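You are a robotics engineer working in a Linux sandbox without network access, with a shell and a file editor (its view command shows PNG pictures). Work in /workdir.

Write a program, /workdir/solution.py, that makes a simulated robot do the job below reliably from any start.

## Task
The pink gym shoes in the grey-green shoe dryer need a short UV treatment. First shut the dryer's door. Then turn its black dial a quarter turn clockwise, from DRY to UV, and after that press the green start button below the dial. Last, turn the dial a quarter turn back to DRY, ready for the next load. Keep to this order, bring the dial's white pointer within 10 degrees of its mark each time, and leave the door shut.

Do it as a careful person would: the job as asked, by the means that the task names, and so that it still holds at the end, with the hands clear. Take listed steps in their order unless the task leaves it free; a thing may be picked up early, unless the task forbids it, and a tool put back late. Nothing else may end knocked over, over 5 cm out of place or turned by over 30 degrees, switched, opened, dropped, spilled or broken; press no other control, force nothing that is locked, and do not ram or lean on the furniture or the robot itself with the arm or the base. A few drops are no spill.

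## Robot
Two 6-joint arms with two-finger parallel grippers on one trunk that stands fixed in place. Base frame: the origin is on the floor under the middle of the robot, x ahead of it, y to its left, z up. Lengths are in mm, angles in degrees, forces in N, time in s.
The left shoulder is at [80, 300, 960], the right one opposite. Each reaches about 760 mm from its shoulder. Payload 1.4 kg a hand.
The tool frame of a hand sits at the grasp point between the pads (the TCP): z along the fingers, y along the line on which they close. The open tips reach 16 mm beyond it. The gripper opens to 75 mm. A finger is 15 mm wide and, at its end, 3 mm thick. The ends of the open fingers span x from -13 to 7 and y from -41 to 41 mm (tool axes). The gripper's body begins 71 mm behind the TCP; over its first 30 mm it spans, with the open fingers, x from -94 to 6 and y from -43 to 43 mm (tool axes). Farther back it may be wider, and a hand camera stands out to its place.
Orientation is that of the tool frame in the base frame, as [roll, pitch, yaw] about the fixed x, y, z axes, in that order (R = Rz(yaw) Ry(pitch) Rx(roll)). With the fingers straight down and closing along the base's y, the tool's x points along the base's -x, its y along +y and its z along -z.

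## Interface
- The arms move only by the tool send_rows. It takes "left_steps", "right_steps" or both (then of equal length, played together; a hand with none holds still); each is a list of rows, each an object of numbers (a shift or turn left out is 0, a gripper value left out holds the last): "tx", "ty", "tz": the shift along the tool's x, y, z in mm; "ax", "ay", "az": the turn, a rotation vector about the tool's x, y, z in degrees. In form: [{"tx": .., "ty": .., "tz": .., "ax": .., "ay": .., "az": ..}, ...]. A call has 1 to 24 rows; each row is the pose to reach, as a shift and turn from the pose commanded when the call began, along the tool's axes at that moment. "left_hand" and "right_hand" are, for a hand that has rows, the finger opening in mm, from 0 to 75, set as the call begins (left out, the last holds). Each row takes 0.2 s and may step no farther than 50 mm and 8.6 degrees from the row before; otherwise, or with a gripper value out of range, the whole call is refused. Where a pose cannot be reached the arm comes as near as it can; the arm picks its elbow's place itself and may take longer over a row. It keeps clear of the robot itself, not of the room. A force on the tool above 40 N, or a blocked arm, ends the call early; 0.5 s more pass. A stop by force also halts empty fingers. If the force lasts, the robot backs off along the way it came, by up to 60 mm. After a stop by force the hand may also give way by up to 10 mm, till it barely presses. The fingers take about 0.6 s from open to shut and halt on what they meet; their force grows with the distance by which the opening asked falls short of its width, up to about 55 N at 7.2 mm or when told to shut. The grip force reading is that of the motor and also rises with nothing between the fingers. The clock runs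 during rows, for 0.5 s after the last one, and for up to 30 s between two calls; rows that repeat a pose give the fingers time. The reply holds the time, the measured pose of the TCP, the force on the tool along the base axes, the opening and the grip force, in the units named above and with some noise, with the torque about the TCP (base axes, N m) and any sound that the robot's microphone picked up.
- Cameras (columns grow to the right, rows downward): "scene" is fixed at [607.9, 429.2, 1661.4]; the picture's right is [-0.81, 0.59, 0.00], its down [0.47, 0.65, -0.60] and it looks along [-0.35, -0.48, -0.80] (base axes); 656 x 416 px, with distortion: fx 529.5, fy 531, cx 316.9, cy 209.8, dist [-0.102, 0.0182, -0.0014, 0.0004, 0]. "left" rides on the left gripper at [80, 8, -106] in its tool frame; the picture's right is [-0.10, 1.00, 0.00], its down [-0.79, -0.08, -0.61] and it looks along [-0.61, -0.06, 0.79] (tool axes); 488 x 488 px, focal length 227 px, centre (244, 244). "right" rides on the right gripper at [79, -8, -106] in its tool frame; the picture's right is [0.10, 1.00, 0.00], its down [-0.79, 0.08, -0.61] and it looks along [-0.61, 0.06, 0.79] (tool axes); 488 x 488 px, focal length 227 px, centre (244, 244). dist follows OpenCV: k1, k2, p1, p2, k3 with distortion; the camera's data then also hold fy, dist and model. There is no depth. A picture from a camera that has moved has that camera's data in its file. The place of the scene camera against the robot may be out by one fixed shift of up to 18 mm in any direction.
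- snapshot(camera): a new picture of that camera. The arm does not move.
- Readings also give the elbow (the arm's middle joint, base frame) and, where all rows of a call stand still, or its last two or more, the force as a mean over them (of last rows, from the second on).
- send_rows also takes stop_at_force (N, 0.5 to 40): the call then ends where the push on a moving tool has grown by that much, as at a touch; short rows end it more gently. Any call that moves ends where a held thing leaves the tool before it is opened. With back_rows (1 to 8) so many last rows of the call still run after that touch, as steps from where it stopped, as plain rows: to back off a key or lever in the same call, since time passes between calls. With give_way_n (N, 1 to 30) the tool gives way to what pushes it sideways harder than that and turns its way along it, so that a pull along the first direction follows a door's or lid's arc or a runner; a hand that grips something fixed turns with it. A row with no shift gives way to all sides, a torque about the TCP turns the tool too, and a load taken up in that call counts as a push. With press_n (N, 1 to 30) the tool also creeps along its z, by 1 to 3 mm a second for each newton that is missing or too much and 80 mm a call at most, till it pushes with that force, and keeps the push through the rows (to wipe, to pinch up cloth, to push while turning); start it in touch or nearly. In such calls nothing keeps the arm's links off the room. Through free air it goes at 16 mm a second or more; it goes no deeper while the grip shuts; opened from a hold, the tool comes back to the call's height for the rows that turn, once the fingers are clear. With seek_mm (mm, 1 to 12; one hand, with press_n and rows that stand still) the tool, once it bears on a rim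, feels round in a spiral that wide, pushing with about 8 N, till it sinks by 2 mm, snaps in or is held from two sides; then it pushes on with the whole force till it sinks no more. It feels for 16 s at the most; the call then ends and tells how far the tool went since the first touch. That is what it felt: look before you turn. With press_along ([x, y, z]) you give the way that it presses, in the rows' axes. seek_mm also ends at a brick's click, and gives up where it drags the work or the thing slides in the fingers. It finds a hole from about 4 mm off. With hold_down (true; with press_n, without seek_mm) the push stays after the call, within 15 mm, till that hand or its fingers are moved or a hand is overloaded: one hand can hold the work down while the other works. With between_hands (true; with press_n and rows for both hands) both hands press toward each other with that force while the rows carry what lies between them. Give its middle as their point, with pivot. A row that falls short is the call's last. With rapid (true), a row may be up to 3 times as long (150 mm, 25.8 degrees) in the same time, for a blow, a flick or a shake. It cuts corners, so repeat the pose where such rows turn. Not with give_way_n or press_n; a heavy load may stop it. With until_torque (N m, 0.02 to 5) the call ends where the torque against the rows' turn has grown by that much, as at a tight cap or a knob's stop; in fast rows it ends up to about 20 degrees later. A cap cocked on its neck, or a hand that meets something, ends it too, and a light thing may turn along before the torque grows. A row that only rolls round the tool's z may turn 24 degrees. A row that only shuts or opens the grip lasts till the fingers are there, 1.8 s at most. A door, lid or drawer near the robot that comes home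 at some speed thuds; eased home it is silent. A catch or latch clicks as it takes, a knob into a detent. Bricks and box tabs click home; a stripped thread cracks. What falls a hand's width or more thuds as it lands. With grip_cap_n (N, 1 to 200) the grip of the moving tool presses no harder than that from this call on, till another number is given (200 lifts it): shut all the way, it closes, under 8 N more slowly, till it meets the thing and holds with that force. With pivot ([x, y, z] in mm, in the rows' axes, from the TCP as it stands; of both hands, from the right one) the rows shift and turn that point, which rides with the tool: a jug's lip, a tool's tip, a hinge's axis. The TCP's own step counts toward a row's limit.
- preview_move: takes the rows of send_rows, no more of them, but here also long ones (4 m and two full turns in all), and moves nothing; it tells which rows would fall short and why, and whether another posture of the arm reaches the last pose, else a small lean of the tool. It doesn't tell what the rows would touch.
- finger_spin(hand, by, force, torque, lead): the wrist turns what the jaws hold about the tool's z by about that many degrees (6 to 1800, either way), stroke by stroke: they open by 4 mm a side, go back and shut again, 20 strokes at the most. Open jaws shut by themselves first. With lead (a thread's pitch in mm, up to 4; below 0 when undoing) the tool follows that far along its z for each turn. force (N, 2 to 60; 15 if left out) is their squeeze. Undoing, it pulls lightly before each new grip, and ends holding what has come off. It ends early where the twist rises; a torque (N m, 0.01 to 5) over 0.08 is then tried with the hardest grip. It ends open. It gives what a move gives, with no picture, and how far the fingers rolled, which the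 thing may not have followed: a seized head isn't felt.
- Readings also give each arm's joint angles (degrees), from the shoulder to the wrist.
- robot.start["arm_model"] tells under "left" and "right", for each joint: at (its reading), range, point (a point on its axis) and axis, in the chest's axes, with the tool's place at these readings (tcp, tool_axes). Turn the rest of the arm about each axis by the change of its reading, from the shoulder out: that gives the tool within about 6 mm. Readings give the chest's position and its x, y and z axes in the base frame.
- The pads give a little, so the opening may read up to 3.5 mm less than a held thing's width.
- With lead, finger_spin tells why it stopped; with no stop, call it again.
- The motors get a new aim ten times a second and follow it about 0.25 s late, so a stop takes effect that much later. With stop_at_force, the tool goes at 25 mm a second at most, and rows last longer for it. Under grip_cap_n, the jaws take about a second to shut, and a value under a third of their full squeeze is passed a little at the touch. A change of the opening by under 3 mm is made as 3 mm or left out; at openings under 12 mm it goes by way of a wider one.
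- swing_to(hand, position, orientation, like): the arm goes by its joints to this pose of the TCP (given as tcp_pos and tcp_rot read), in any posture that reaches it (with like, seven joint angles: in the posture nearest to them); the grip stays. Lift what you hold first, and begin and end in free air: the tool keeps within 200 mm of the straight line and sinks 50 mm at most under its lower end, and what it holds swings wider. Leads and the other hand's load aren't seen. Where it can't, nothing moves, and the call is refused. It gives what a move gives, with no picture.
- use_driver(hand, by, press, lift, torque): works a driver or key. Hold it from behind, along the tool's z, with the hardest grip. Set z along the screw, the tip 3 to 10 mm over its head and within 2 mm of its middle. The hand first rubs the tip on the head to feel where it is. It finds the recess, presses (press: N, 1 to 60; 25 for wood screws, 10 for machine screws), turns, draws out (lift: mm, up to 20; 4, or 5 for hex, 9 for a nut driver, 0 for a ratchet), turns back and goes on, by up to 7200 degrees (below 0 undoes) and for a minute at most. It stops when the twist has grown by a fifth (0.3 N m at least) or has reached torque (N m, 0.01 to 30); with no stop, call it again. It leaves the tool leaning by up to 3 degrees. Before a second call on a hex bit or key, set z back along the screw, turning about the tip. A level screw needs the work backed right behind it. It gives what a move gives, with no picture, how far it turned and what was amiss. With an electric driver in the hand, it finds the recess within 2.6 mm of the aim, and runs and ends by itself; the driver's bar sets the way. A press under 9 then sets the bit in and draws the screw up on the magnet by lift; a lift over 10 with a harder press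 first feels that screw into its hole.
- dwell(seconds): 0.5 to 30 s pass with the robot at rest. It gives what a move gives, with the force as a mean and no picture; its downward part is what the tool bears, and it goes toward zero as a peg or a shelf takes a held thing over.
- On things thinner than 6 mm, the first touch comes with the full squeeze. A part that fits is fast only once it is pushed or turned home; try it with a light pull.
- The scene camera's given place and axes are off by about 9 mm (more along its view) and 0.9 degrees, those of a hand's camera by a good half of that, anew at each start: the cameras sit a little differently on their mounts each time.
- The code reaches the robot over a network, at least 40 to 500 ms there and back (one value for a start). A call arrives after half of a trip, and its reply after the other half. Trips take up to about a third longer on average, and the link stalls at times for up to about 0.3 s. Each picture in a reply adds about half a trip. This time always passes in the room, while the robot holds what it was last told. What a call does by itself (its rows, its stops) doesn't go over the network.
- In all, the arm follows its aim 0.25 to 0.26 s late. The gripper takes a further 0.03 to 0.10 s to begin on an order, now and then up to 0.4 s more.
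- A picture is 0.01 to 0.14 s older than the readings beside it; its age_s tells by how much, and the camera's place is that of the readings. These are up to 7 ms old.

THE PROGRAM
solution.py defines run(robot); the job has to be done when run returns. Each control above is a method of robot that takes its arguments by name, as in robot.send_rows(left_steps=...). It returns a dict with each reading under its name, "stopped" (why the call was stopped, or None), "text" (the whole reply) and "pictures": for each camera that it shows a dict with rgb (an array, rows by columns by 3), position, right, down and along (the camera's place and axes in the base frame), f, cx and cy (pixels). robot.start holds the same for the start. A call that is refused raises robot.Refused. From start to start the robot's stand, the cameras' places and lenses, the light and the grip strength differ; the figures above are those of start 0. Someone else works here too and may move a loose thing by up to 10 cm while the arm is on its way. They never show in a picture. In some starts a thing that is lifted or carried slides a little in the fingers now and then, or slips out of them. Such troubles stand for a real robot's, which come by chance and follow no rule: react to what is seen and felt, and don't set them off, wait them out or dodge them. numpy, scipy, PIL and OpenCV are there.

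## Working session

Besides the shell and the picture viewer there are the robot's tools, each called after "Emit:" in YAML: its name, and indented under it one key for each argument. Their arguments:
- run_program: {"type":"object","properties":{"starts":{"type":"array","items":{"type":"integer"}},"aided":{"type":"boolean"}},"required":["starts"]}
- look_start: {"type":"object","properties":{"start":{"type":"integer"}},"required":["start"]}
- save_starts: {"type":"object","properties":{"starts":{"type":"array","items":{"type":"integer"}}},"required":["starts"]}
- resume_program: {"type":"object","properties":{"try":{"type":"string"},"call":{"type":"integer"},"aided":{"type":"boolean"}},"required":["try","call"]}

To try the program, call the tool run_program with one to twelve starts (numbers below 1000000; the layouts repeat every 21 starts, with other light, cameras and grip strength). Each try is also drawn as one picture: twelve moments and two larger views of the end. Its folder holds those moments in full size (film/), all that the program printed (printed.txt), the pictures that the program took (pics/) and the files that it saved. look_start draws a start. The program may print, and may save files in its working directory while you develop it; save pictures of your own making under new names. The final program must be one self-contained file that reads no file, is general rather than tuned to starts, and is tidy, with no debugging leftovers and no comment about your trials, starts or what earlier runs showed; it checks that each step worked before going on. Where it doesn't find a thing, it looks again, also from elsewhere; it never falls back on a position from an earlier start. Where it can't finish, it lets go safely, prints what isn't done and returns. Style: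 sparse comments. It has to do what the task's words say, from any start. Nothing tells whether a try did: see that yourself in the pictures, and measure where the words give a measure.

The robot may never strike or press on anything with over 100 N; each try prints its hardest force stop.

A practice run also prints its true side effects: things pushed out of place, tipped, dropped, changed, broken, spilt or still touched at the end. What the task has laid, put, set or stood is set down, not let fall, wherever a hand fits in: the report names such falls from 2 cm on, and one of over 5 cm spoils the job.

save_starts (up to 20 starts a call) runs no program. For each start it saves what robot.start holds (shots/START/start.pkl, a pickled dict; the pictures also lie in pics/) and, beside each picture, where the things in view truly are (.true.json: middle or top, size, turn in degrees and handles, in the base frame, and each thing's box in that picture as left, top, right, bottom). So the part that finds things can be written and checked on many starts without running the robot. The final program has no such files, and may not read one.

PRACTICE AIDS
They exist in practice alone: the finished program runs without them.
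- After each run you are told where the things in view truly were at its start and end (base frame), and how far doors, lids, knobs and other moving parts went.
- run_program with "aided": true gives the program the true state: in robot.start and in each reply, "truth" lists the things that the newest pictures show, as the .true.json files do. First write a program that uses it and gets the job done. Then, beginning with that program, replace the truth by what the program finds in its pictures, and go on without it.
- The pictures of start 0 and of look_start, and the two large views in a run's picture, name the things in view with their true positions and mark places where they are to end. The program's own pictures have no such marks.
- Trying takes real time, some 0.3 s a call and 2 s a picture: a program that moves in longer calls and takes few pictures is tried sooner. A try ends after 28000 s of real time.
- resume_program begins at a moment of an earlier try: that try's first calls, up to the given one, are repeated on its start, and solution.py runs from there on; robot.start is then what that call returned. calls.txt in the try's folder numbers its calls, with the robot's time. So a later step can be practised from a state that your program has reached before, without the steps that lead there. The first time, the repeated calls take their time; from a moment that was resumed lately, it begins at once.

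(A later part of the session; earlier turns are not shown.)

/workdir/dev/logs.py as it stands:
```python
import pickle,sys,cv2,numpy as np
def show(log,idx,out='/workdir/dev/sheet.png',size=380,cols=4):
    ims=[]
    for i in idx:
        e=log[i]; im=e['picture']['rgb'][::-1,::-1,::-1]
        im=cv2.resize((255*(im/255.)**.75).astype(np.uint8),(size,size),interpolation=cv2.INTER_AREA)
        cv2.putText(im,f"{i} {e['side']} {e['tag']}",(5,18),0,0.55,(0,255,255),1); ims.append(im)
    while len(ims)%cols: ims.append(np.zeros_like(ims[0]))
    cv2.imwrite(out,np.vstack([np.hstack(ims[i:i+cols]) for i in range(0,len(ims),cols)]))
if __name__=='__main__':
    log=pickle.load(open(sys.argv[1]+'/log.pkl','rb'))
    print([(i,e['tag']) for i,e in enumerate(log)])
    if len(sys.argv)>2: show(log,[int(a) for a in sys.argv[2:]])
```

```bash
cd /workdir && cut -c1-220 runs/006_start12/trace.txt | sed -n '/pointer_angle 4/,$p'; python dev/logs.py runs/006_start12; echo; cut -c1-220 runs/006_start4/trace.txt | sed -n '/pointer_angle 4/,$p' | head -32
```

```text
READ pointer_angle 45.07766562318543
  78.9 r n5 [ 687.7 -106.5  847.5] miss [13.7 -0.1  3.7 -0.1  0.6 -0.3] F [-5.3, -2.6, 0.5] T [0.03, -0.05, -0.06] gap 39.0 q5 -31.5 [] [-0.0, 90.0, -0.0, -0.0]
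  80.8 r n5 [ 707.9 -105.5  835.1] miss [ 4.1 -2.3  0.7 -0.   0.7 -0.2] F [-10.6, -3.8, 3.6] T [0.02, -0.09, -0.01] gap 0.0 q5 -29.2 [] [-0.0, 90.0, -0.0, -0.0]
  82.2 r n2 [ 708.  -108.2  831.9] miss [ 0.8  0.  -0.4 -0.1  0.4 -0. ] F [-3.0, -0.9, 1.4] T [0.0, -0.05, 0.0] gap 0.0 q5 -29.2 [] [-0.0, 90.0, -0.0, -0.0]
SEE 11 line_up/press_start [ 782.6 -118.2  889.2   -6.3    6.8   -0.4] [ 768.8 -132.2  913.2] 
  84.5 r n4 [ 720.5 -100.5  831.8] miss [-0.8  3.1 -0.7  0.3 -0.   0.5] F [-6.3, -3.2, 1.1] T [0.03, -0.07, -0.03] gap 0.0 q5 -23.8 [] [-0.0, 90.0, -0.0, -0.0]
  85.8 r n2 [720.8 -99.  831.9] miss [-0.4  1.7 -0.9  0.2 -0.5 -0.1] F [-4.5, -3.3, 1.8] T [-0.03, 0.0, 0.06] gap 0.0 q5 -22.7 [] [-0.0, 90.0, -0.0, -0.0]
  87.2 r n2 [720.3 -96.9 833.4] miss [ 1.1 -0.3  0.1 -0.2  0.  -0.2] F [-0.2, -0.4, 1.0] T [-0.03, 0.06, -0.01] gap 0.0 q5 -23.3 [] [-0.0, 90.0, -0.0, -0.0]
SEE 12 line_up/press_start [ 781.8 -115.1  892.3   -6.3    6.6   -0.1] [ 768.4 -128.8  913.3] 
  89.2 r n2 [719.9 -95.3 833.7] miss [-1.5  0.6 -1.2 -0.4 -0.1 -0. ] F [1.5, 0.4, 1.1] T [0.01, 0.1, -0.05] gap 0.0 q5 -23.4 [] [-0.0, 90.0, -0.0, -0.0]
  90.5 r n2 [719.1 -94.6 832.3] miss [-3.  -0.2 -0.8 -0.1 -0.2  0.1] F [3.7, 1.2, 0.9] T [-0.07, 0.13, -0.06] gap 0.0 q5 -23.5 [] [-0.0, 90.0, -0.0, -0.0]
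  91.8 r n2 [718.1 -94.  831. ] miss [-4.4 -1.  -0.2  0.  -0.3  0.1] F [0.2, 0.0, 0.0] T [0.0, 0.0, -0.01] gap 0.0 q5 -23.5 [] [-0.0, 90.0, -0.0, -0.0]
  93.1 r n2 [718.5 -94.3 831.2] miss [-4.1 -0.6 -0.5  0.  -0.3  0.1] F [1.7, 0.8, -0.7] T [0.04, -0.05, -0.04] gap 0.0 q5 -23.5 [] [-0.0, 90.0, -0.0, -0.0]
SEE 13 line_up/press_start [ 781.9 -115.   892.8   -6.2    6.5    0.2] [ 768.6 -128.8  913.4] 
  95.1 r n2 [718.6 -93.9 832.6] miss [-3.1 -1.1 -0.2 -0.  -0.2 -0. ] F [8.9, 3.2, -3.2] T [0.01, 0.01, -0.04] gap 0.0 q5 -23.8 [] [-0.0, 90.0, -0.0, -0.0]
  96.4 r n2 [719.2 -94.5 834.6] miss [-1.1 -0.2 -0.2  0.1 -0.1 -0.1] F [6.8, 3.2, -3.6] T [0.03, -0.01, -0.05] gap 0.0 q5 -23.8 [] [-0.0, 90.0, -0.0, -0.0]
SEE 14 line_up/press_start [ 782.1 -116.8  893.1   -6.2    6.7    0.1] [ 768.5 -130.4  914.2] 
  98.5 r n2 [719.5 -95.  836.5] miss [ 0.4 -1.3 -0.1  0.2  0.3 -0.1] F [5.8, 2.3, -2.6] T [0.04, -0.06, -0.03] gap 0.0 q5 -23.8 [] [-0.0, 90.0, -0.0, -0.0]
SEE 15 line_up/press_start [ 782.1 -117.9  893.    -6.2    6.5    0. ] [ 769.1 -131.2  913.5] 
  100.9 r n4 [740.6 -94.8 850.4] miss [16.6 -1.1  3.2  0.2  1.3 -0.6] F [-5.3, -1.3, 1.9] T [0.05, -0.01, -0.04] gap 0.0 q5 -19.3 [] [-0.0, 90.0, -0.0, -0.0]
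  102.6 r n4 [738.4 -98.2 833. ] miss [-1.1  0.6  0.7  0.1 -0.3  0.3] F [-4.8, -1.4, 1.6] T [0.0, 0.02, 0.02] gap 0.0 q5 -18.9 [] [-0.0, 90.0, -0.0, -0.0]
  104.6 r n5 [750.9 -97.  833.2] miss [ 0.7 -0.5  0.6 -0.2 -0.   0.1] F [-6.3, -2.4, 1.7] T [0.01, -0.04, -0.05] gap 0.0 q5 -15.1 [] [-0.0, 90.0, 0.9, -0.0]
  105.9 r n2 [751.3 -96.9 833.1] miss [ 0.8 -0.6  0.2 -0.2 -0.   0.1] F [-7.6, -2.4, 2.2] T [0.04, -0.05, -0.07] gap 0.0 q5 -15.0 [] [-0.0, 90.0, 0.9, -0.0]
  107.3 r n2 [751.4 -97.5 833.1] miss [ 0.7  0.   0.1  0.3 -0.   0. ] F [-4.1, -1.4, 1.0] T [0.02, 0.0, -0.02] gap 0.0 q5 -15.2 [] [-0.0, 90.0, 1.5, -0.0]
  109.4 r n6 [ 686.4 -106.   818.1] miss [-33.7   5.1  -4.    0.   -3.1   1.7] F [-2.7, -2.2, -1.8] T [-0.02, 0.03, 0.08] gap 0.0 q5 -27.6 [] [-0.0, 90.0, -0.0, -0.0]
  111.5 r n6 [ 674.1 -113.   944. ] miss [13.7 -0.4  0.5 -0.2  1.9 -0.8] F [6.3, 1.9, -2.4] T [-0.04, 0.07, -0.03] gap 74.8 q5 -17.6 [] [-0.0, 90.0, -0.0, -0.0]
SEE 16 observe_panel/press_start [ 769.1 -129.8  888.8   -6.3    6.4   -0.3] [ 768.8 -131.5  914.4] 
READ lamps_lit None
  113.6 r n2 [ 688.2 -107.2  973.8] miss [19.2 -2.9  6.9  0.2  2.2 -0.7] F [-0.3, -0.3, 0.6] T [-0.08, -0.04, 0.0] gap 74.8 q5 -3.7 [] [-0.0, 90.0, -0.0, -0.0]
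SEE 17 observe_panel/press_start NOT FOUND  
  116.0 r n4 [ 644.3 -134.5  926.7] miss [-14.   -0.9  -2.5  -0.   -2.1  -0.3] F [4.5, 2.7, -0.4] T [0.04, 0.05, -0.05] gap 74.8 q5 -23.2 [] [-0.0, 90.0, -0.0, -0.0]
SEE 18 observe_panel/press_start [ 771.3 -130.8  882.6   -6.     6.    -0.1] [ 770.3 -133.3  913.5] 
READ lamps_lit None
  118.5 r n4 [ 692.4 -111.2  912.4] miss [9.3 4.9 2.7 0.3 1.1 0. ] F [-6.5, -3.2, 1.2] T [-0.04, -0.05, 0.06] gap 74.8 q5 -17.0 [] [-0.0, 90.0, -0.0, -0.0]
SEE 19 observe_panel/press_start [ 771.9 -125.3  890.7   -6.3    6.8    0. ] [ 767.7 -130.6  915. ] 
READ lamps_lit None
  120.9 r n4 [ 692.5 -111.1  912.5] miss [ 0.1 -0.1 -0.1  0.  -0.  -0. ] F [-5.5, -2.8, 1.1] T [-0.02, -0.02, 0.04] gap 74.8 q5 -17.0 [] [-0.0, 90.0, -0.0, -0.0]
  123.0 r n6 [ 627.1 -103.   920.1] miss [-11.5  -2.4  -5.    0.1  -1.1   0.7] F [4.8, 2.5, -1.0] T [-0.06, 0.08, 0.09] gap 74.8 q5 -21.7 [] [-0.0, 90.0, -0.0, -0.0]
[(0, 'observe_door/shut_door'), (1, 'observe_door/shut_door'), (2, 'push_door/shut_door'), (3, 'push_door/shut_door'), (4, 'observe_door/shut_door'), (5, 'observe_panel/set_dial'), (6, 'line_up/turn_dial/set_dial'), (7, 'line_up/turn_dial/set_dial'), (8, 'line_up/turn_dial/set_dial'), (9, 'line_up/turn_dial/set_dial'), (10, 'observe_panel/set_dial'), (11, 'line_up/press_start'), (12, 'line_up/press_start'), (13, 'line_up/press_start'), (14, 'line_up/press_start'), (15, 'line_up/press_start'), (16, 'observe_panel/press_start'), (17, 'observe_panel/press_start'), (18, 'observe_panel/press_start'), (19, 'observe_panel/press_start')]

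READ pointer_angle 44.99674789340083
  65.9 r n6 [ 685.6 -149.4  858.6] miss [11.   0.   1.9 -0.1  0.2 -0.2] F [-4.2, -1.8, 3.1] T [0.02, 0.13, -0.05] gap 42.7 q5 -40.5 [] [-0.0, 90.0, -0.0, -0.0]
  67.5 r n4 [ 706.3 -147.9  850.7] miss [ 4.5 -1.4 -0.3 -0.4  1.  -0.2] F [-6.9, -2.5, 3.5] T [-0.03, -0.02, -0.01] gap 10.8 q5 -39.1 [] [-0.0, 90.0, -0.0, -0.0]
  68.6 r n2 [ 706.2 -149.8  847.7] miss [ 1.5  0.4 -0.8 -0.   0.6  0. ] F [-2.6, -0.9, 1.3] T [0.01, -0.02, -0.09] gap 0.0 q5 -38.9 [] [-0.0, 90.0, -0.0, -0.0]
  69.7 r n2 [ 704.  -150.2  842.8] miss [-3.8  0.5  0.2 -0.  -0.8  0.4] F [-3.8, -1.6, 0.8] T [0.0, -0.05, -0.01] gap 0.0 q5 -37.4 [] [-0.0, 90.0, -0.0, -0.0]
  70.9 r n2 [ 704.3 -149.3  843.7] miss [-2.8 -0.3  0.1 -0.1 -0.5  0.1] F [-0.5, -0.4, 0.8] T [-0.05, 0.02, 0.01] gap 0.0 q5 -37.7 [] [-0.0, 90.0, -0.0, -0.0]
SEE 10 line_up/press_start [ 770.7 -171.1  908.1   -2.3    3.     0.4] [ 764.2 -176.3  917.3] 
  72.6 r n3 [ 711.5 -147.5  853.3] miss [ 4.3  0.8  1.   0.5  0.8 -0.1] F [-4.8, -1.3, 2.0] T [0.02, -0.06, -0.05] gap 0.0 q5 -37.3 [] [-0.0, 90.0, -0.0, -0.0]
  73.8 r n2 [ 711.7 -147.2  848.5] miss [-0.3  0.3 -0.2  0.1 -0.1 -0. ] F [-7.4, -1.4, 2.9] T [0.06, 0.0, 0.06] gap 0.0 q5 -35.9 [] [-0.0, 90.0, -0.0, -0.0]
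SEE 11 line_up/press_start [ 770.2 -169.5  908.6   -2.3    3.     0.7] [ 764.  -174.7  917.2] 
  75.8 r n4 [ 731.4 -143.1  849.5] miss [ 1.3 -2.3 -0.1 -0.2 -0.  -0.2] F [-7.6, -2.2, 2.2] T [0.03, -0.03, -0.06] gap 0.0 q5 -31.7 [] [-0.0, 90.0, -0.0, -0.0]
  76.9 r n2 [ 732.  -144.8  849.5] miss [ 1.4 -0.6 -0.7  0.1  0.1 -0.2] F [-0.2, 0.9, 2.4] T [-0.01, 0.03, -0.05] gap 0.0 q5 -31.9 [] [-0.0, 90.0, -0.0, -0.0]
  78.1 r n2 [ 732.2 -145.6  849.4] miss [ 1.3  0.2 -0.9 -0.2  0.1 -0.1] F [1.1, 0.1, 1.4] T [0.04, 0.03, -0.03] gap 0.0 q5 -31.8 [] [-0.0, 90.0, -0.0, -0.0]
  79.2 r n2 [ 730.9 -145.7  847.7] miss [-0.6  0.2 -0.  -0.1 -0.2  0. ] F [0.4, 0.0, 1.5] T [0.01, 0.05, -0.03] gap 0.0 q5 -31.9 [] [-0.0, 90.0, -0.0, -0.0]
  81.0 r n5 [ 740.7 -144.6  845.8] miss [-2.3 -0.8  1.8 -0.2 -0.1 -0. ] F [-7.1, -0.9, 1.4] T [0.04, -0.1, -0.07] gap 0.0 q5 -30.0 [] [-0.0, 90.0, 0.7, -0.0]
  82.2 r n2 [ 741.2 -144.4  846.2] miss [-1.8 -1.   1.4  0.1 -0.3 -0. ] F [-0.4, 0.4, 1.5] T [0.03, -0.02, -0.03] gap 0.0 q5 -29.4 ['stopped in row 2 (right hand): the force on the tool changed by as much as was asked; t
  84.2 r n6 [ 681.9 -145.3  849. ] miss [-10.9  -0.   -1.9   0.3  -1.1   0.7] F [5.1, 0.1, -2.2] T [-0.04, 0.08, 0.04] gap 0.0 q5 -39.1 [] [-0.0, 90.0, -0.0, -0.0]
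  85.9 r n5 [ 656.2 -169.7  944.4] miss [ 4.6  0.1  1.6 -0.4  1.3 -0.5] F [2.9, 1.3, -2.4] T [0.0, -0.08, -0.04] gap 74.8 q5 -30.2 [] [-0.0, 90.0, -0.0, -0.0]
SEE 12 observe_panel/press_start [ 764.9 -176.3  905.4   -2.2    3.     0.7] [ 763.8 -177.5  917.6] 
READ lamps_lit (np.True_, np.False_)
  87.6 r n2 [ 652.1 -176.6  935.5] miss [-0.8 -0.1 -0.9 -0.1 -0.4 -0.1] F [5.2, 1.2, -1.4] T [0.0, -0.04, -0.04] gap 74.8 q5 -29.2 [] [-0.0, 90.0, -0.0, -0.0]
SEE 13 observe_panel/await_treatment [ 765.  -175.7  905.2   -2.2    3.     0.9] [ 763.6 -177.   917.9] 
READ lamps_lit (np.True_, np.False_)
SEE 14 observe_panel/await_treatment [ 765.  -175.6  905.4   -2.3    3.1    0.7] [ 763.5 -176.9  918.7] 
READ lamps_lit (np.False_, np.True_)
SEE 15 observe_panel/set_dial [ 765.  -175.5  905.4   -2.3    3.1    0.6] [ 763.5 -176.9  918.5] 
READ pointer_angle 45.083481933307354
  95.4 r n9 [ 704.7 -174.9  914.4] miss [ 4.6 -4.6  3.3  0.2 -0.1  0.4] F [-3.2, -1.4, 2.4] T [-0.09, 0.14, 0.01] gap 68.0 q5 -41.1 [] [-0.0, 90.0, -0.0, -0.0]
  96.7 r n3 [ 710.8 -174.8  906.2] miss [-1.   0.6  0.9 -0.2 -0.5  0. ] F [-5.1, -0.5, 1.9] T [-0.07, 0.06, -0.03] gap 68.0 q5 -42.1 [] [-0.0, 90.0, -0.0, -0.0]
  97.9 r n2 [ 712.3 -174.6  908.3] miss [ 0.5 -1.1 -0.2  0.2  0.3 -0.2] F [-5.3, -1.4, 1.6] T [-0.02, 0.09, 0.0] gap 68.0 q5 -43.1 [] [-0.0, 90.0, -0.0, -0.0]
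SEE 16 line_up/turn_dial/set_dial [ 769.2 -174.5  905.9   -2.1    3.1    0.2] [ 766.5 -176.5  913.1] 
  99.4 r n2 [ 716.8 -173.2  911.9] miss [ 2.8 -3.3 -0.1  0.8  0.5  0. ] F [-9.5, -1.8, 3.2] T [0.03, -0.13, 0.07] gap 68.0 q5 -42.6 [] [-0.0, 90.0, -0.0, -0.0]
```

```bash
cd /workdir && grep -n "^  82.2" runs/006_start4/trace.txt; for d in runs/006_start*; do echo $d; grep -E "click|stopped|thud|short|NOT FOUND|None" $d/trace.txt | sed -E 's/miss.*q5 [-0-9.]+//' | cut -c1-260; done; python dev/logs.py runs/006_start12 10 15 16 17 18 19 1 4 >/dev/null
```

```text
53:  82.2 r n2 [ 741.2 -144.4  846.2] miss [-1.8 -1.   1.4  0.1 -0.3 -0. ] F [-0.4, 0.4, 1.5] T [0.03, -0.02, -0.03] gap 0.0 q5 -29.4 ['stopped in row 2 (right hand): the force on the tool changed by as much as was asked; the commanded pose now l'] [-0.0, 90.0, 1.6, -0.0]
runs/006_start10
  24.4 l n11 [ 732.   153.1 1023.3]  ['heard: click'] [-0.0, 0.0, -0.0, -0.0]
  83.2 r n4 [731.1 -96.2 867.5]  ['heard: click'] [-0.0, 89.1, 2.6, -0.0]
runs/006_start11
  25.9 l n13 [ 745.6  143.2 1023. ]  ['heard: click'] [-0.0, 0.0, -0.0, -0.0]
  105.4 r n2 [730.9 -97.4 876.6]  ['heard: click'] [-0.0, 90.0, 3.9, -0.0]
runs/006_start12
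  25.9 l n9 [ 733.   146.2 1022. ]  ['heard: click'] [-0.0, 0.0, -0.0, -0.0]
  56.3 r n2 [ 755.5 -120.1  892.6]  ['stopped in row 2 (right hand): the force on the tool changed by as much as was asked; the commanded pose now l'] [-0.0, 0.0, -0.0, -0.0]
READ lamps_lit None
SEE 17 observe_panel/press_start NOT FOUND  
READ lamps_lit None
READ lamps_lit None
runs/006_start13
  21.2 l n7 [ 724.4  130.2 1027.2]  ['heard: click'] [-0.0, 0.0, -0.0, -0.0]
  72.1 r n3 [732.2 -95.3 874.8]  ['heard: click'] [-0.0, 90.0, 3.8, -0.0]
runs/006_start14
  22.6 l n12 [ 741.2  152.2 1022.5]  ['heard: click'] [-0.0, 0.0, -0.0, -0.0]
  76.6 r n4 [738.3 -93.4 857.3]  ['heard: click'] [-0.0, 90.0, 3.8, -0.0]
runs/006_start15
  22.2 l n5 [ 726.6  119.9 1019.4]  ['heard: click'] [-0.0, 0.0, -0.0, -0.0]
  70.8 r n4 [738.9 -97.9 856.5]  ['heard: click'] [-0.0, 88.3, 3.1, -0.0]
runs/006_start2
  25.5 l n10 [ 731.7  134.5 1030.1]  ['heard: click'] [-0.0, 0.0, -0.0, -0.0]
  113.8 r n4 [727.2 -96.  880.1]  ['heard: click'] [-0.0, 90.0, 2.9, -0.0]
runs/006_start3
  22.3 l n13 [ 585.2   96.2 1030.7]  ['heard: click'] [-0.0, 0.0, -0.0, -0.0]
  74.1 r n5 [ 575.4 -145.1  881. ]  ['heard: click'] [-0.0, 90.0, 4.0, -0.0]
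runs/006_start4
  23.8 l n12 [ 734.8   99.4 1022.3]  ['heard: click'] [-0.0, 0.0, -0.0, -0.0]
  82.2 r n2 [ 741.2 -144.4  846.2]  ['stopped in row 2 (right hand): the force on the tool changed by as much as was asked; the commanded pose now l'] [-0.0, 90.0, 1.6, -0.0]
runs/006_start6
  26.2 l n17 [ 588.1  105.2 1030.9]  ['heard: click'] [-0.0, 0.0, -0.0, -0.0, -0.0]
  92.1 r n4 [ 575.8 -144.3  879.8]  ['heard: click'] [-0.0, 90.0, 2.9, -0.0]
runs/006_start7
  25.0 l n11 [ 736.3   86.2 1017.2]  ['heard: click'] [-0.0, 0.0, -0.0, -0.0]
  80.5 r n5 [ 746.8 -151.6  844.3]  ['heard: click'] [-0.0, 90.0, 4.0, -0.0]
runs/006_start8
  22.7 l n10 [ 732.8  139.9 1020. ]  ['heard: click'] [-0.0, 0.0, -0.0, -0.0]
  68.3 r n4 [734.4 -96.4 862.7]  ['heard: click'] [-0.0, 89.9, 2.6, -0.0]
```

View /workdir/dev/sheet.png

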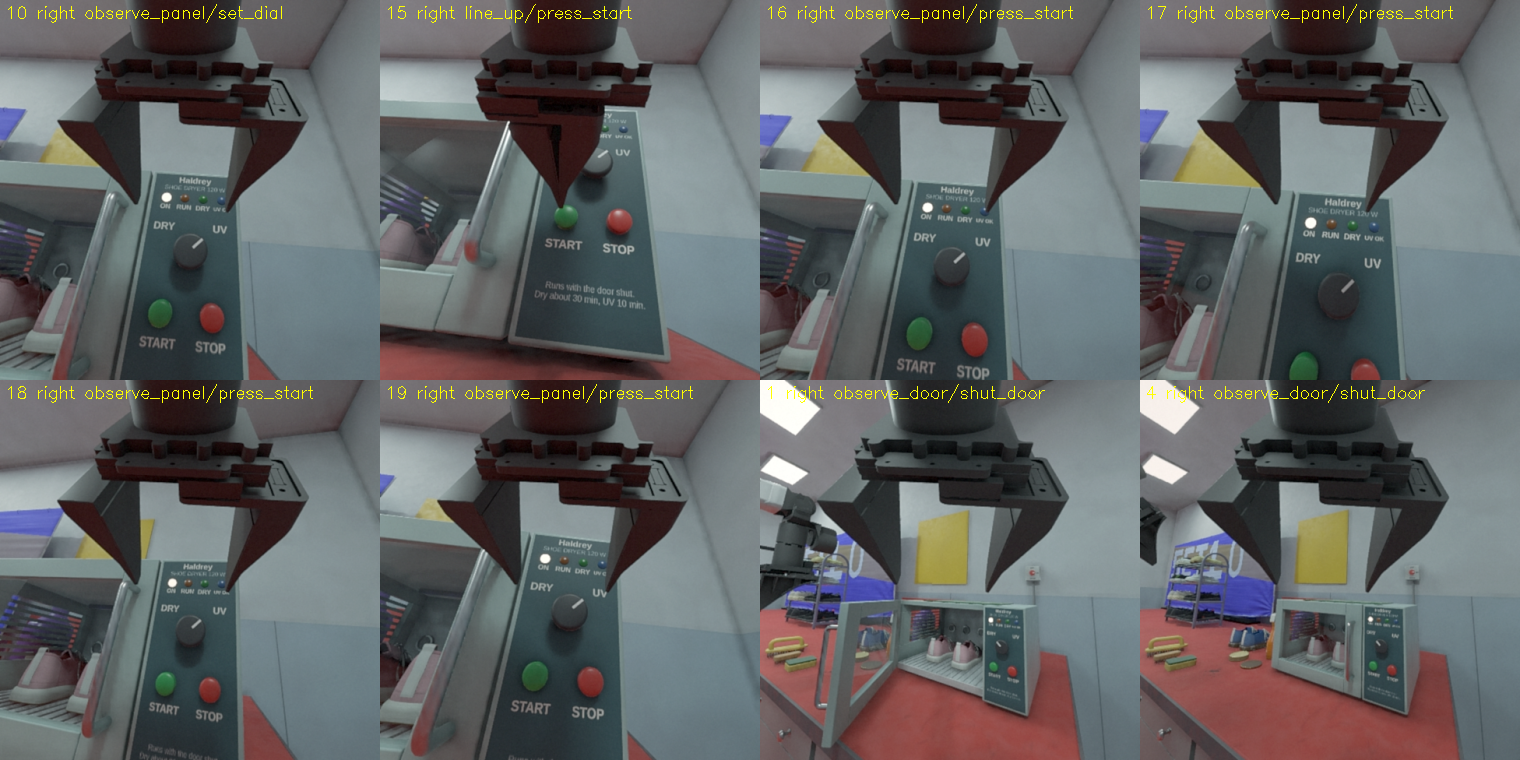

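```bash
cd /workdir && cut -c1-200 runs/006_start12/trace.txt | sed -n '1,/pointer_angle 4/p' | sed -E 's/ T \[[^]]*\]//' ; echo; for d in runs/006_start*; do echo -n "$d "; awk '/ r n/' $d/trace.txt | sed -E 's/.*miss \[ *([^]]*)\].*/\1/' | awk '{m=sqrt($1*$1+$2*$2); if(m>a)a=m; s+=m; n++} END{print a, s/n}'; done
```

```text
  3.2 r n12 [ 319.2 -200.5 1059.8] miss [-0.7  0.   0.6 -0.1 -0.2 -0.2] F [0.9, 1.1, 2.5] gap 75.0 q5 37.7 [] [60.0, 0.0, -0.0]
SEE 1 observe_door/shut_door [ 756.3 -136.5  856.1   -5.8    5.6    0.2] [ 773.5 -122.3  926.8] [ 2.4 -7.7 -4.6]
READ door_angle 60.5
  8.7 l n11 [ 319.6  309.7 1131. ] miss [ 0.6  0.3  0.9  0.1 -0.2  0.1] F [0.4, 0.2, -0.2] gap 19.0 q5 51.9 [] [60.0, 0.0, -0.0]
  11.6 l n10 [ 527.1  341.5 1130.3] miss [-4.5  1.7  0.8  0.2 -0.6  0.8] F [-4.3, -3.0, -2.2] gap 0.0 q5 16.7 [] [60.0, 0.0, -0.0]
  14.4 l n9 [ 534.3  341.4 1033.2] miss [ 9.7 -1.8 -1.7 -0.2  1.  -1. ] F [3.9, 1.4, 2.2] gap 0.0 q5 -8.9 [] [60.0, 0.0, -0.0]
  16.2 l n5 [ 556.2  292.9 1018.1] miss [-6.6 -0.3  2.5 -0.2 -0.3 -0. ] F [-4.8, 0.0, 0.2] gap 0.0 q5 -14.5 [] [60.0, 0.0, -0.0]
  22.1 l n24 [ 696.3  157.6 1026.3] miss [ 5.2 -2.6 -0.5  0.1  0.2 -0.1] F [-8.8, 2.5, 0.8] gap 0.0 q5 -27.7 [] [10.6, 0.0, -0.0, -0.0]
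SEE 2 push_door/shut_door [ 756.9 -136.   855.9   -5.8    5.7    0. ] [ 774.3 -122.   927.5] [ 2.4 -7.7 -4.6]
READ door_angle 10.0
  25.9 l n9 [ 733.   146.2 1022. ] miss [ 1.5 -1.  -2.  -0.   0.6  0.3] F [-7.3, 2.4, -0.4] gap 0.0 q5 -27.1 ['heard: click'] [-0.0, 0.0, -0.0, -0.0]
SEE 3 push_door/shut_door [ 756.3 -136.2  856.    -5.8    5.5   -0.1] [ 773.2 -122.   925.6] 
READ door_angle -1.5
  29.0 l n6 [ 666.1  156.6 1010.5] miss [-14.2   1.8  -3.3  -0.1  -1.7  -0.1] F [5.3, -1.1, -0.4] gap 0.0 q5 -35.9 [] [-0.0, 0.0, -0.0, -0.0]
  31.0 l n5 [ 608.2  169.2 1082.2] miss [ 7.4 -1.8 -0.3 -0.   1.4  0.1] F [4.1, -1.1, -0.2] gap 0.0 q5 -29.1 [] [-0.0, 0.0, -0.0, -0.0]
  34.7 l n14 [ 320.3  307.3 1130.1] miss [ 0.2  2.7 -0.2  0.4 -0.6  0.5] F [1.0, -1.8, -2.0] gap 0.0 q5 52.1 [] [-0.0, 0.0, -0.0]
SEE 4 observe_door/shut_door [ 754.7 -136.4  856.4   -5.7    5.    -0.6] [ 770.3 -122.2  921.1] 
READ door_angle 0.0
  39.8 r n16 [ 641.1 -133.4  892.9] miss [ 1.1  1.2  1.6  0.5 -0.5  0.4] F [-3.2, -1.3, 1.1] gap 75.0 q5 -31.0 [] [-0.0, 0.0, -0.0, -0.0]
SEE 5 observe_panel/set_dial [ 773.9 -124.5  881.5   -6.3    6.7    0.1] [ 768.3 -131.6  915.2] 
READ pointer_angle -45.25099748836774
  43.2 r n9 [ 717.1 -126.9  891.6] miss [ 1.5  4.3 -0.2 -0.9  0.1 -0.5] F [-5.2, -1.8, 1.6] gap 68.0 q5 -29.1 [] [-0.0, 0.0, -0.0, -0.0]
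  44.5 r n2 [ 721.4 -124.7  887.7] miss [ 1.2  0.3 -0.1  0.  -0.2  0.1] F [-6.0, -3.0, 1.6] gap 68.0 q5 -29.0 [] [-0.0, 0.0, -0.0, -0.0]
SEE 6 line_up/turn_dial/set_dial [ 779.1 -119.2  892.2   -6.3    6.3   -0.5] [ 775.9 -123.8  920. ] 
  46.9 r n3 [ 727.5 -119.6  898.7] miss [ 1.1  1.4 -1.  -0.2  0.7 -0.3] F [-4.6, -2.1, 1.3] gap 68.0 q5 -28.0 [] [-0.0, 0.0, -0.0, -0.0]
  48.2 r n2 [ 725.6 -118.5  897.4] miss [ 0.9 -0.6  0.7 -0.3  0.2 -0.1] F [-5.6, -2.9, 1.0] gap 68.0 q5 -27.6 [] [-0.0, 0.0, -0.0, -0.0]
SEE 7 line_up/turn_dial/set_dial [ 778.4 -119.4  893.5   -6.3    6.4   -0.5] [ 775.9 -123.2  920.1] 
  51.2 r n5 [ 754.2 -116.1  895. ] miss [ 3.1 -2.7  0.3  0.4 -0.4  0.2] F [-1.4, 1.2, 1.7] gap 68.0 q5 -28.1 [] [-0.0, 0.0, -0.0, -0.0]
  52.6 r n2 [ 755.5 -119.9  897.5] miss [ 1.7  1.7 -0.8 -0.3  0.1 -0.1] F [-0.3, -0.6, 1.1] gap 68.0 q5 -29.5 [] [-0.0, 0.0, -0.0, -0.0]
  53.9 r n2 [ 754.1 -120.3  895.9] miss [ 0.3  0.6  0.4 -0.4  0.1 -0.2] F [-0.2, 1.0, 1.9] gap 68.0 q5 -30.2 [] [-0.0, 0.0, -0.0, -0.0]
SEE 8 line_up/turn_dial/set_dial [ 782.3 -120.   895.1   -6.     6.5   -0.9] [ 778.4 -124.8  918.6] 
  56.3 r n2 [ 755.5 -120.1  892.6] miss [-2.4 -3.9  2.4  0.1  0.1  0.2] F [0.8, 0.7, -1.2] gap 68.0 q5 -29.3 ['stopped in row 2 (right hand): the force on the tool changed by as m
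  57.7 r n2 [ 757.1 -120.7  892.4] miss [-2.8 -3.6  0.7  0.3 -0.2  0.3] F [-3.0, -1.0, 0.3] gap 68.0 q5 -28.3 [] [-0.0, 0.0, -0.0, -0.0]
  59.0 r n2 [ 757.5 -120.9  892.8] miss [-2.7 -3.1  0.4  0.4 -0.2  0.2] F [-1.8, 1.1, -0.8] gap 68.0 q5 -28.0 [] [-0.0, 0.0, -0.0, -0.0]
  60.3 r n2 [ 758.6 -120.9  895.3] miss [-1.1 -1.  -0.4  0.2 -0.1  0.1] F [2.1, 1.3, -2.4] gap 68.0 q5 -27.9 [] [-0.0, 0.0, -0.0, -0.0]
SEE 9 line_up/turn_dial/set_dial [ 783.6 -120.1  895.4   -5.9    6.3   -0.9] [ 779.8 -124.7  918.2] 
  64.3 r n4 [ 758.7 -121.4  896.6] miss [ 0.4  1.3  0.  -0.3  0.  -0.1] F [-0.7, -1.0, -0.2] gap 39.8 q5 -28.1 [] [-0.0, 0.1, -0.0, -0.0]
  69.2 r n20 [ 757.9 -120.4  890. ] miss [-3.5  5.8 -0.1 -1.6 -0.7  1.8] F [9.8, 2.8, 0.3] gap 39.8 q5 -31.5 [] [-0.0, 90.0, -0.0, -0.0]
  71.3 r n4 [ 758.5 -118.8  892.8] miss [ 1.2 -3.1 -0.2  0.6  0.3 -1.1] F [3.3, 2.2, -1.3] gap 67.8 q5 -32.2 [] [-0.0, 90.0, -0.0, -0.0]
  73.2 r n5 [ 715.8 -118.7  899.3] miss [ 1.4  0.3 -1.8  0.8  0.1 -0.3] F [5.6, 0.4, -2.2] gap 67.8 q5 -41.8 [] [-0.0, 90.0, -0.0, -0.0]
  76.0 r n9 [ 671.  -114.7  930.8] miss [-2.1 -0.6  0.5 -0.1  0.2 -0.8] F [0.4, -0.5, -1.9] gap 74.8 q5 -17.2 [] [-0.0, 90.0, -0.0, -0.0]
SEE 10 observe_panel/set_dial [ 769.8 -128.9  888.4   -6.3    6.4   -0.1] [ 768.3 -131.8  914.6] 
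READ pointer_angle 45.07766562318543

runs/006_start10 14.9913 3.85366
runs/006_start11 24.7879 4.2658
runs/006_start12 34.0837 5.03258
runs/006_start13 24.7348 4.03902
runs/006_start14 20.3039 3.84852
runs/006_start15 19.6787 4.49471
runs/006_start2 16.8122 3.94557
runs/006_start3 9.84784 2.56153
runs/006_start4 13.6488 3.30974
runs/006_start6 10.749 2.71742
runs/006_start7 14.7719 3.27826
runs/006_start8 17.3807 3.99919
```

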